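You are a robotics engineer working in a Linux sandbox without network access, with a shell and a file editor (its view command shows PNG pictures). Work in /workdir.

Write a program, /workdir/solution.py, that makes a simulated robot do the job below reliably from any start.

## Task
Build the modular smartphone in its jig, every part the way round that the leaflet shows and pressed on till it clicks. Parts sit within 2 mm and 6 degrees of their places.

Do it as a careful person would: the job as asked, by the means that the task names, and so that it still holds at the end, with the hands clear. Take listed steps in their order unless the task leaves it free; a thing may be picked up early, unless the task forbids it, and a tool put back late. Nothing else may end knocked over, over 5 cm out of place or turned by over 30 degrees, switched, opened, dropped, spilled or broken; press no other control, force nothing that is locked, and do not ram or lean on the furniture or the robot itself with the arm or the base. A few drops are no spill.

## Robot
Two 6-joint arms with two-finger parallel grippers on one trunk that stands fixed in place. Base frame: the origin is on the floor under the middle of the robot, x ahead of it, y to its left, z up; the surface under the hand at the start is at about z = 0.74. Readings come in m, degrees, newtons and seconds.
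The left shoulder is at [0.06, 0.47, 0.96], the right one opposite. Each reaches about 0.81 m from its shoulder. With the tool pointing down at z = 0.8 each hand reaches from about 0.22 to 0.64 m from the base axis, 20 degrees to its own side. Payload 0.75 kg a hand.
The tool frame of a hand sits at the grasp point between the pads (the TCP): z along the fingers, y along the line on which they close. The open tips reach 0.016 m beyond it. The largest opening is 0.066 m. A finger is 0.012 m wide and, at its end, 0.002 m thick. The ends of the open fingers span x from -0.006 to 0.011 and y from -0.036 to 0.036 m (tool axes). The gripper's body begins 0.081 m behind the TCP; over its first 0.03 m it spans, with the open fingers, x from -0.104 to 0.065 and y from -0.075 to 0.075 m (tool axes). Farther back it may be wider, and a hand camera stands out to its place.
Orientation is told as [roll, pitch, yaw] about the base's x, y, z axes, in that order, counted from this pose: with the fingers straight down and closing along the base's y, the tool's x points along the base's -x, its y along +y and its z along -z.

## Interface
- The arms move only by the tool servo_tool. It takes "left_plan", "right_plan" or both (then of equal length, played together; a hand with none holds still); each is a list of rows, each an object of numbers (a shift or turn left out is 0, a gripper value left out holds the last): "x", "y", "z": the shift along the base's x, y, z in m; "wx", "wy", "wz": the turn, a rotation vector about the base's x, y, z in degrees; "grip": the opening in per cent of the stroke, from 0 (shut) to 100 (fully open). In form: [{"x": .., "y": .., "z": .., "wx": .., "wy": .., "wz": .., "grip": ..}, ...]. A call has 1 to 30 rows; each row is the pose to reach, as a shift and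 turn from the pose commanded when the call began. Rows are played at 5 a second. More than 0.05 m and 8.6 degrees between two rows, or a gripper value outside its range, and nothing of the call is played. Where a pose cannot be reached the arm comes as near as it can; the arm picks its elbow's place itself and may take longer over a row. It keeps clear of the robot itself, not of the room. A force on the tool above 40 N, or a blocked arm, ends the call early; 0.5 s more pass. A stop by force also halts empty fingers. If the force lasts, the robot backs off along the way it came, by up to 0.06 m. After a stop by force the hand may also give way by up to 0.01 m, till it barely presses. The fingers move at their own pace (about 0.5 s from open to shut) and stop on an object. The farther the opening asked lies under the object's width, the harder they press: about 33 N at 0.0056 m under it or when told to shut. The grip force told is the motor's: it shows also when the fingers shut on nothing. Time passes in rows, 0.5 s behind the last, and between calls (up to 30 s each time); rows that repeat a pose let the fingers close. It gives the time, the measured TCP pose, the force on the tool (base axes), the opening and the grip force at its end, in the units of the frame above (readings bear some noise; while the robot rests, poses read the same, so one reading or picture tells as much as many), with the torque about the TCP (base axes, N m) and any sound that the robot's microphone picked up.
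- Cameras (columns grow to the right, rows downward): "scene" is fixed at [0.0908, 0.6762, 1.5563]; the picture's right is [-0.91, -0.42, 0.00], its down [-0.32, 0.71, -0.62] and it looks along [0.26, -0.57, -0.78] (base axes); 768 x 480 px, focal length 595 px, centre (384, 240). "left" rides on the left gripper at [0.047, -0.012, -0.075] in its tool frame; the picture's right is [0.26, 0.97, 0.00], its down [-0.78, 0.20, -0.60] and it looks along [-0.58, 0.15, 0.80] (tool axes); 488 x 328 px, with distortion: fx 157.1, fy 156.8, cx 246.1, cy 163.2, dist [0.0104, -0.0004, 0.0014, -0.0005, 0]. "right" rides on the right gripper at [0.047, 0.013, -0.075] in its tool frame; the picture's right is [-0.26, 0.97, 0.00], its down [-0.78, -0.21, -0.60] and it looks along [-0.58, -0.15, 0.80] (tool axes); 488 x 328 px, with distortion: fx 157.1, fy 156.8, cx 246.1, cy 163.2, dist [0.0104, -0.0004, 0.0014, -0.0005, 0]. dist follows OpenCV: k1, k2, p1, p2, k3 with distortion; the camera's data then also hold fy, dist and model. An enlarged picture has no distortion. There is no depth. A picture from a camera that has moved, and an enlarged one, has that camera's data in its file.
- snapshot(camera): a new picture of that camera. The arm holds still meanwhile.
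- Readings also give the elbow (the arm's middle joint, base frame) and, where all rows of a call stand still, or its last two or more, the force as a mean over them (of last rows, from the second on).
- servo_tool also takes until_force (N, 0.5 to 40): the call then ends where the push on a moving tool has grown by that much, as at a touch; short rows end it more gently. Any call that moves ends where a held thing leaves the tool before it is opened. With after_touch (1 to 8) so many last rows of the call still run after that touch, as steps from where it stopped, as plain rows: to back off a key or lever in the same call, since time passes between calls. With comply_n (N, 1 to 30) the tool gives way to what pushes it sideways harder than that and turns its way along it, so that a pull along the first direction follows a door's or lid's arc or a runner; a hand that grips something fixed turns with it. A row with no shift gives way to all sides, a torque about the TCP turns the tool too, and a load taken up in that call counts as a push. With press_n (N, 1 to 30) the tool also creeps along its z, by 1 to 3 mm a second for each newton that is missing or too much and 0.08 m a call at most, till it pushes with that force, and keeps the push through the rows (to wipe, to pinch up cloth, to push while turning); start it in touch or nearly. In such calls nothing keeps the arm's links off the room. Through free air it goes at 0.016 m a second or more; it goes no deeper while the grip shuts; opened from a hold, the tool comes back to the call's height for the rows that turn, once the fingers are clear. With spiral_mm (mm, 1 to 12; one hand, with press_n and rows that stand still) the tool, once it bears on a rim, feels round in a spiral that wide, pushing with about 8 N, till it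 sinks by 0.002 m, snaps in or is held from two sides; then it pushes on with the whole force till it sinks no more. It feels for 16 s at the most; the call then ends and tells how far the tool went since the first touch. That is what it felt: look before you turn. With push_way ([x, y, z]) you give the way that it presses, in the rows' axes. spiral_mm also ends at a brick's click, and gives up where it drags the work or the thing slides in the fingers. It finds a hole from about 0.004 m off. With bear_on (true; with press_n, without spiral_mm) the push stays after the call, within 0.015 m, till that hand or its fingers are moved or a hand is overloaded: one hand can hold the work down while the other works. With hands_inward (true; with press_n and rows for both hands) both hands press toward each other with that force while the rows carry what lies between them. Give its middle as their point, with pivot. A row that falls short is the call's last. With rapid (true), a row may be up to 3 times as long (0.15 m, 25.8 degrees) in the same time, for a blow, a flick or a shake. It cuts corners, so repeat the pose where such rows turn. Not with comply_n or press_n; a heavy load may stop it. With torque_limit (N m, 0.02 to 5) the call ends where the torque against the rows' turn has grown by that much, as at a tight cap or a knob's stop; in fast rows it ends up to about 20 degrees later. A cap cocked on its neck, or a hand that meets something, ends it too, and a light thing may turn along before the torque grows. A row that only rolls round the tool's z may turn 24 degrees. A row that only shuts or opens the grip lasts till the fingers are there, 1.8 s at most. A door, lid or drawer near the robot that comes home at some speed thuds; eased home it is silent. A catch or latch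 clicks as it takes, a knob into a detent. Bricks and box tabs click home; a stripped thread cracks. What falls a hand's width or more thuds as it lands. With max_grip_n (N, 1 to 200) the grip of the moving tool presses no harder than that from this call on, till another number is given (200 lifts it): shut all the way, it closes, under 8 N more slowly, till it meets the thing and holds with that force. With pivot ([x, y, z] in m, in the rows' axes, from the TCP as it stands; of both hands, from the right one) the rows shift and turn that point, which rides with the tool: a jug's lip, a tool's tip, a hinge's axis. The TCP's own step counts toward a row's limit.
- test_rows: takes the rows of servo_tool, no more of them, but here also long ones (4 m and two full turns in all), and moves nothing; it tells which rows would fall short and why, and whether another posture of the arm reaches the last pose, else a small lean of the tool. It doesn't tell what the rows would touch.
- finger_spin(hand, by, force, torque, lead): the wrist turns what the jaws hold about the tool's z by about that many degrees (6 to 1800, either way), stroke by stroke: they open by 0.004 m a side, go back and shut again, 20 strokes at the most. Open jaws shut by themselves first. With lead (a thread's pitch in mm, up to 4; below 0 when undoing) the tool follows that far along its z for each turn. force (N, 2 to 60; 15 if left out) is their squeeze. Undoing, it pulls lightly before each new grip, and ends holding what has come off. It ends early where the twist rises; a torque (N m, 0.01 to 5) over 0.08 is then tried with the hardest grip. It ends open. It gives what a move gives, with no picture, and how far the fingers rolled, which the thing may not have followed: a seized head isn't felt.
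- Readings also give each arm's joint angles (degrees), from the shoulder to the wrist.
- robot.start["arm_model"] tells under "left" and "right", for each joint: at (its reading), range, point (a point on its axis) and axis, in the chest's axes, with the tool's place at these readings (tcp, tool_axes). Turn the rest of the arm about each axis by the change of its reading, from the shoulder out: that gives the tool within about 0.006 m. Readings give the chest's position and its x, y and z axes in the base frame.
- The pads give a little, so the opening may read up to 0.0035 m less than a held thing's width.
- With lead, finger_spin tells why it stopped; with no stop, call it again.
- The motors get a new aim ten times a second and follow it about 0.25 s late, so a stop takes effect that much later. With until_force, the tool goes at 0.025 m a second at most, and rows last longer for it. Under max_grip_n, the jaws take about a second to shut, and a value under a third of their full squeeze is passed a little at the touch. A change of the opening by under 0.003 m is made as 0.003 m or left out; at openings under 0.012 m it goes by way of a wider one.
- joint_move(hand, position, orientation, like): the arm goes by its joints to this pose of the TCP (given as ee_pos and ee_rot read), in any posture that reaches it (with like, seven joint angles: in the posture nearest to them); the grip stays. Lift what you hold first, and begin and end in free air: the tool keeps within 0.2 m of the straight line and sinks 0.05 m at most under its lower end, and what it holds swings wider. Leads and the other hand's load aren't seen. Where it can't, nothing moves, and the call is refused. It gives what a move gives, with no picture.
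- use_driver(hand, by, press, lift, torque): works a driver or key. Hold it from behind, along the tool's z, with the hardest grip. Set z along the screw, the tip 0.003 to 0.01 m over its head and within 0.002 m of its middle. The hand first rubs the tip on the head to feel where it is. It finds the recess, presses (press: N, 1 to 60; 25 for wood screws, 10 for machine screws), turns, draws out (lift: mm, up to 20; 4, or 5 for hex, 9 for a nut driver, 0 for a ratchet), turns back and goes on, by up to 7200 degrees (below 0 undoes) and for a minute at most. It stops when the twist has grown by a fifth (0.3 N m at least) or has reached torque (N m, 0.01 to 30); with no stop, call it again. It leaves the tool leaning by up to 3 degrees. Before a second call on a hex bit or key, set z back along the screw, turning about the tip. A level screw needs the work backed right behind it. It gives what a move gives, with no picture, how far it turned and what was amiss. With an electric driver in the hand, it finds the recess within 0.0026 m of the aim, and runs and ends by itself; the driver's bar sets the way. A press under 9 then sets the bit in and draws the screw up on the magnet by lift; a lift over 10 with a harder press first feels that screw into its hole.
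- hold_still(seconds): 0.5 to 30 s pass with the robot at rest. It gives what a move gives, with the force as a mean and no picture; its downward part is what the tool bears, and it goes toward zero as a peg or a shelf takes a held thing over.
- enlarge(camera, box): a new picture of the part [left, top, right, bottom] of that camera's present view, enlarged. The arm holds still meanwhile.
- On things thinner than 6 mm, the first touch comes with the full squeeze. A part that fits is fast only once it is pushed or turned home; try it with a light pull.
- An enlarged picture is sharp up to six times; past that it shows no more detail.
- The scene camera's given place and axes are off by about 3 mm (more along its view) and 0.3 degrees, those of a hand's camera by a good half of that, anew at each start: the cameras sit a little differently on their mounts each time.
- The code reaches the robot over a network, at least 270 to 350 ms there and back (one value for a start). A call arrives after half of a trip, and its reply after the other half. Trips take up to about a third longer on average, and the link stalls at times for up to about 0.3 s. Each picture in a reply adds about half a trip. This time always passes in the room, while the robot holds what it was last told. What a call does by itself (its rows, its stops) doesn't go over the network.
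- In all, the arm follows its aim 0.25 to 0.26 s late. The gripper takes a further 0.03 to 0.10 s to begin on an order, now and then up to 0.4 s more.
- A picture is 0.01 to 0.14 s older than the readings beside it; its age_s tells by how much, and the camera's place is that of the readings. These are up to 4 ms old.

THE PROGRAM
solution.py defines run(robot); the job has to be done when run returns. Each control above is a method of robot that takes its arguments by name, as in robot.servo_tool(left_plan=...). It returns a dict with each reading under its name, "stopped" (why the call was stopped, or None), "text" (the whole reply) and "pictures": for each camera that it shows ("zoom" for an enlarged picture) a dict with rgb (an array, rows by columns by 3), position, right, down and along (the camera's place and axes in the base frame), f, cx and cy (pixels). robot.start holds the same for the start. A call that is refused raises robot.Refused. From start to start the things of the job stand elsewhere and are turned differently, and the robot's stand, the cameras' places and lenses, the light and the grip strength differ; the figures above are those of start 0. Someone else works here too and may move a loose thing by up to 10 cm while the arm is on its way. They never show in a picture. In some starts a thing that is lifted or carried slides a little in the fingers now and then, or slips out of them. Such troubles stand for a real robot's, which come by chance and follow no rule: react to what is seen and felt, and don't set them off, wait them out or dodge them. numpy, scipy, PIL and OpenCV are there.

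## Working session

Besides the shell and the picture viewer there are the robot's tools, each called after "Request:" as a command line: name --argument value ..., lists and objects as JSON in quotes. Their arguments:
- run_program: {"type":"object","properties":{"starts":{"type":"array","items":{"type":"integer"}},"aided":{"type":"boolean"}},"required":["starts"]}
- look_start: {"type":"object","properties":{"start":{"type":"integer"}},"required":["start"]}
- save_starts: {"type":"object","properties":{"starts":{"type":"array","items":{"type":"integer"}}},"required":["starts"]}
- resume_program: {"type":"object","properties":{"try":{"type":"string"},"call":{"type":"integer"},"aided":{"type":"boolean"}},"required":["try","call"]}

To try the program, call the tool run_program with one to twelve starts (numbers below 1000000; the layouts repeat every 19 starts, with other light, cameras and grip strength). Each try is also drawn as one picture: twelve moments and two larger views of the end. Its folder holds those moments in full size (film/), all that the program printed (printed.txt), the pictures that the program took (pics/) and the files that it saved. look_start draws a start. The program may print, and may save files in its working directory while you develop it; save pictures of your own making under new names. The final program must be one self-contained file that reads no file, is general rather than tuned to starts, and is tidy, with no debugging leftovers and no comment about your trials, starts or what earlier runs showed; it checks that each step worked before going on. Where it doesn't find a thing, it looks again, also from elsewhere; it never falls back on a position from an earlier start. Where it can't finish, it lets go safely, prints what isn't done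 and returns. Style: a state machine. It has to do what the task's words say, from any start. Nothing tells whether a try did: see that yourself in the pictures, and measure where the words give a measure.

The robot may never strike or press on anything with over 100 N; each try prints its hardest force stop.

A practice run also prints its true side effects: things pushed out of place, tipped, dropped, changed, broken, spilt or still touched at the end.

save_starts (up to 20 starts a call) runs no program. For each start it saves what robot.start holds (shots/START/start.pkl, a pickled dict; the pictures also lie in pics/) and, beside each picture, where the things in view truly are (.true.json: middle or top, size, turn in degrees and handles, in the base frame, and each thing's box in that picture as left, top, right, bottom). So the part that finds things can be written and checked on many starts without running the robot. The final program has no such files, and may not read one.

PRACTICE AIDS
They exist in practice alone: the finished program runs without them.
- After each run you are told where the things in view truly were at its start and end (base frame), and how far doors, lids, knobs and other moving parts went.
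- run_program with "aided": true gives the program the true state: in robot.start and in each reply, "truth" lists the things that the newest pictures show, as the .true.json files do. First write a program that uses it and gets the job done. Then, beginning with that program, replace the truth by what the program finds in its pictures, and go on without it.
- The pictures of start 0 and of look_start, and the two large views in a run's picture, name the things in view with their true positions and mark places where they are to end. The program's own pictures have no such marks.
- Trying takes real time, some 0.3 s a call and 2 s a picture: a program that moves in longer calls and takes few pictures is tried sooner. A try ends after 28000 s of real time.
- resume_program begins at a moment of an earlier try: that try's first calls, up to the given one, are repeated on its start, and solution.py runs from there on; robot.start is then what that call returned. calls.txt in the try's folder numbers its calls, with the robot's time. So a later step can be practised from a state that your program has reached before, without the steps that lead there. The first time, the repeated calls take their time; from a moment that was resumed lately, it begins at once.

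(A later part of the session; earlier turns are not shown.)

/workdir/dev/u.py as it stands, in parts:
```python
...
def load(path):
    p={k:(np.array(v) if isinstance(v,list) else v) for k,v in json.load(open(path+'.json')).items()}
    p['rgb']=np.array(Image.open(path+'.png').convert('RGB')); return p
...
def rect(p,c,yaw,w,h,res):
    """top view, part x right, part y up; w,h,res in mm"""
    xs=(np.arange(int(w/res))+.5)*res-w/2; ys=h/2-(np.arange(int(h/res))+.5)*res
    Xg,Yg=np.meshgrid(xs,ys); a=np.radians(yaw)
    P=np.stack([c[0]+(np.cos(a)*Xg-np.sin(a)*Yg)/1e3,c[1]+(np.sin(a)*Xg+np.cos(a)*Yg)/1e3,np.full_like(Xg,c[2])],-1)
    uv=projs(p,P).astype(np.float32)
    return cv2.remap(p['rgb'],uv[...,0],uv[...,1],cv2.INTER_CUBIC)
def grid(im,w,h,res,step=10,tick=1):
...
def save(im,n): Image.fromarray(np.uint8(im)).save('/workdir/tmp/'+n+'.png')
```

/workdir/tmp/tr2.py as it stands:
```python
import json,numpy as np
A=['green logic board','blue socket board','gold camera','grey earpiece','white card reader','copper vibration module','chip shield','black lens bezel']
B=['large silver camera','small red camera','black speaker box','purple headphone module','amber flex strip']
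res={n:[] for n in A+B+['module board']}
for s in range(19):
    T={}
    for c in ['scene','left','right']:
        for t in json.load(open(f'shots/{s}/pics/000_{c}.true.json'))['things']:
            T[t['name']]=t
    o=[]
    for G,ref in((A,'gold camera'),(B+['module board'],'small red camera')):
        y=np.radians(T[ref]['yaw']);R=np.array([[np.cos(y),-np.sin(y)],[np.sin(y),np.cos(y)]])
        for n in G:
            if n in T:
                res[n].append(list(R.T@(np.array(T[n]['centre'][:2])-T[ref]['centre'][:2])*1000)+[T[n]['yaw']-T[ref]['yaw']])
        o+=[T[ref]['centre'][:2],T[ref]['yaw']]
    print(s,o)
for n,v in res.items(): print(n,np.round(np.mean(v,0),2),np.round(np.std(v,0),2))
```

View /workdir/tmp/a.png

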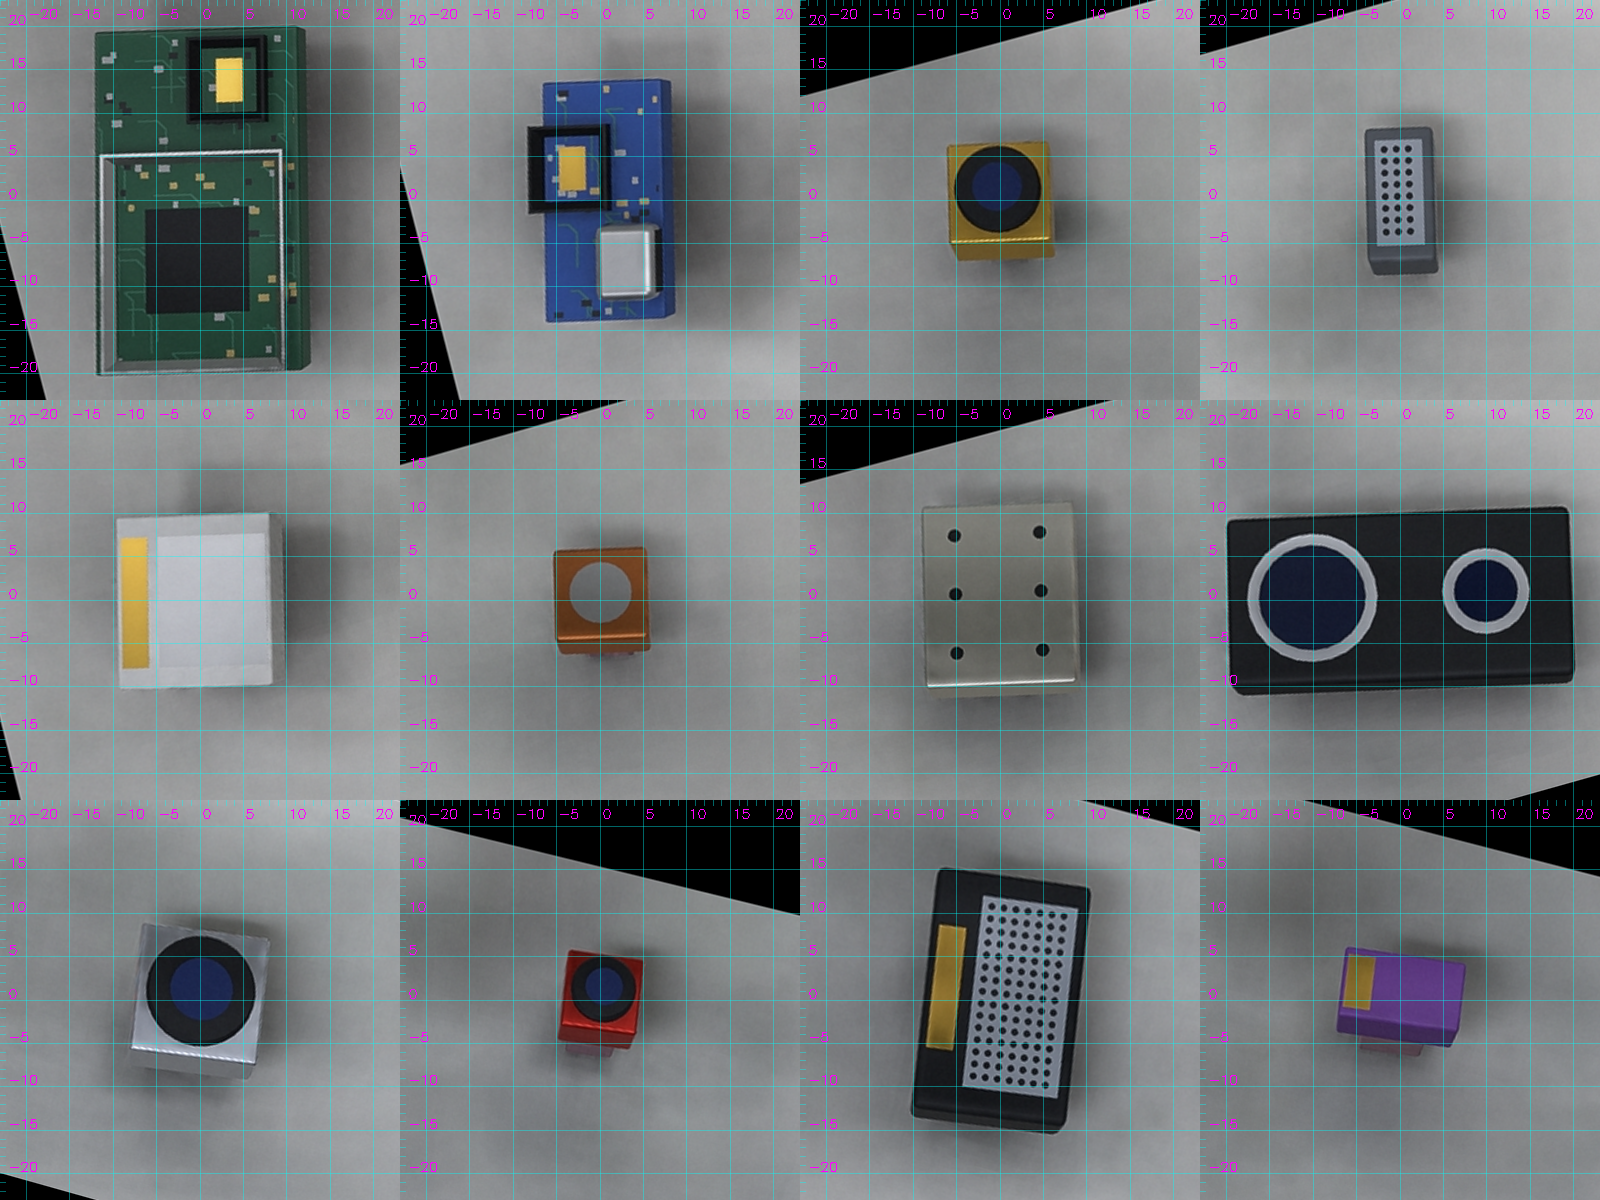

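View /workdir/tmp/b.png

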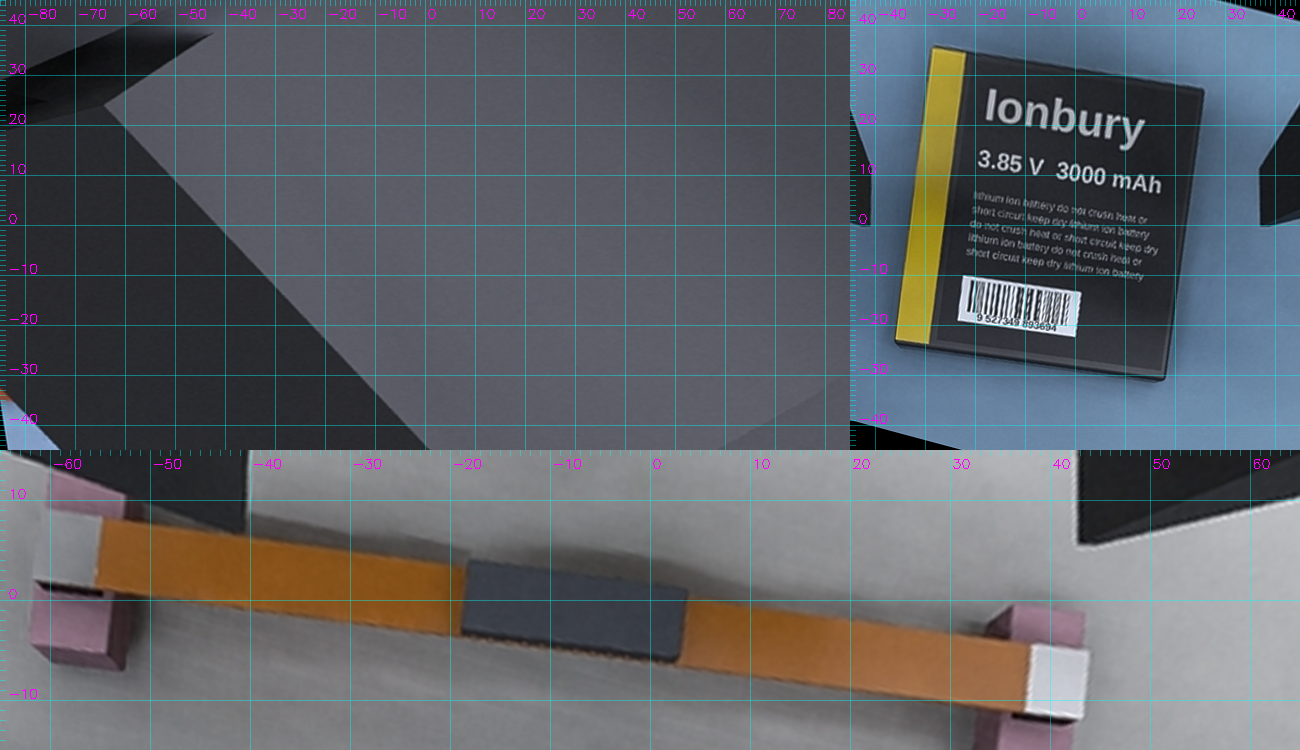

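```bash
cd /workdir; sed -i "s/for n in G:/for n in G if ref in T else []:/; s/y=np.radians(T\[ref\]\['yaw'\])/y=np.radians(T.get(ref,T['gold camera'])['yaw'])/; /o+=/d; /print(s,o)/d" tmp/tr2.py; python3 tmp/tr2.py; cat > tmp/f.py <<'E'
import sys; sys.path.insert(0,'dev')
from u import *
P='runs/005_start14/pics/'
a=grid(rect(load(P+'008_zoom'),[.346-.0045,.061,.752],-99,170,90,.17),170,90,.17)
s=load(P+'004_scene')
b=grid(rect(s,[.466-.0045,.314,.744],-102,250,270,.5),250,270,.5,20,5)
c=grid(rect(s,[.391-.0045,-.185,.744],-83,250,270,.5),250,270,.5,20,5)
save(np.vstack([a,np.hstack([b,c])]),'a')
E
python3 tmp/f.py
```

```text
green logic board [59.87 65.03  0.  ] [0.52 0.67 0.  ]
blue socket board [ 64.43 -69.82   0.  ] [0.47 0.67 0.  ]
gold camera [0. 0. 0.] [0. 0. 0.]
grey earpiece [59.92 -5.03  0.  ] [0.33 0.7  0.  ]
white card reader [-6.014e+01 -2.000e-02  0.000e+00] [0.33 0.46 0.  ]
copper vibration module [ 0.   69.95  0.  ] [0.47 0.36 0.  ]
chip shield [-60.23  70.02   0.  ] [0.57 0.46 0.  ]
black lens bezel [-34.98 -69.96   0.  ] [0.57 0.54 0.  ]
large silver camera [-60.18   0.23   0.  ] [0.31 0.5  0.  ]
small red camera [0. 0. 0.] [0. 0. 0.]
black speaker box [55.05 79.98  0.  ] [0.66 0.39 0.  ]
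purple headphone module [59.9   5.08  0.  ] [0.31 0.35 0.  ]
amber flex strip [ -0.12 -62.98   0.  ] [0.48 0.39 0.  ]
module board [-0.08 14.96  0.  ] [0.46 0.16 0.  ]Traceback (most recent call last):
  File "/workdir/tmp/f.py", line 8, in <module>
    save(np.vstack([a,np.hstack([b,c])]),'a')
         ~~~~~~~~~^^^^^^^^^^^^^^^^^^^^^^
    return _nx.concatenate(arrs, 0, dtype=dtype, casting=casting)
           ~~~~~~~~~~~~~~~^^^^^^^^^^^^^^^^^^^^^^^^^^^^^^^^^^^^^^^
ValueError: all the input array dimensions except for the concatenation axis must match exactly, but along dimension 1, the array at index 0 has size 999 and the array at index 1 has size 1000
```

View /workdir/tmp/a.png

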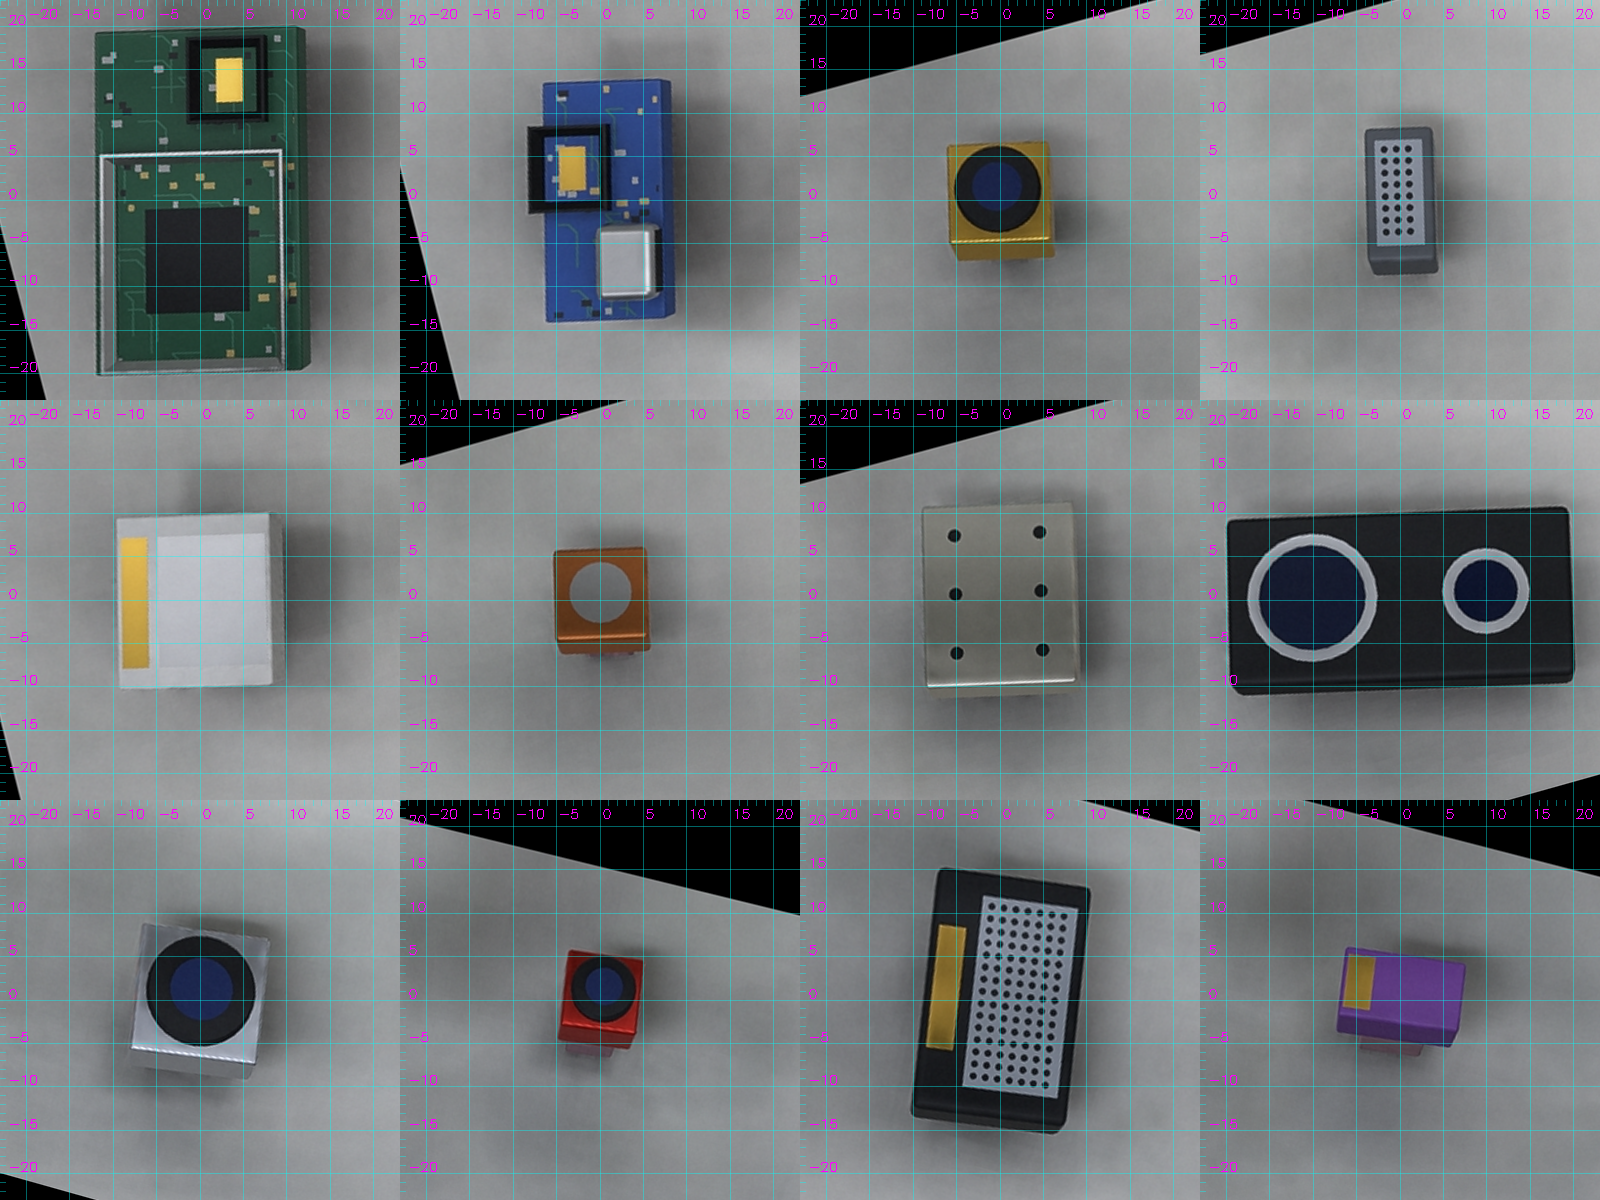

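```bash
cd /workdir; sed -i 's/np.hstack(\[b,c\])\]/np.hstack([b,c])[:,:999]]/' tmp/f.py; python3 tmp/f.py
```

```text
(no output)
```

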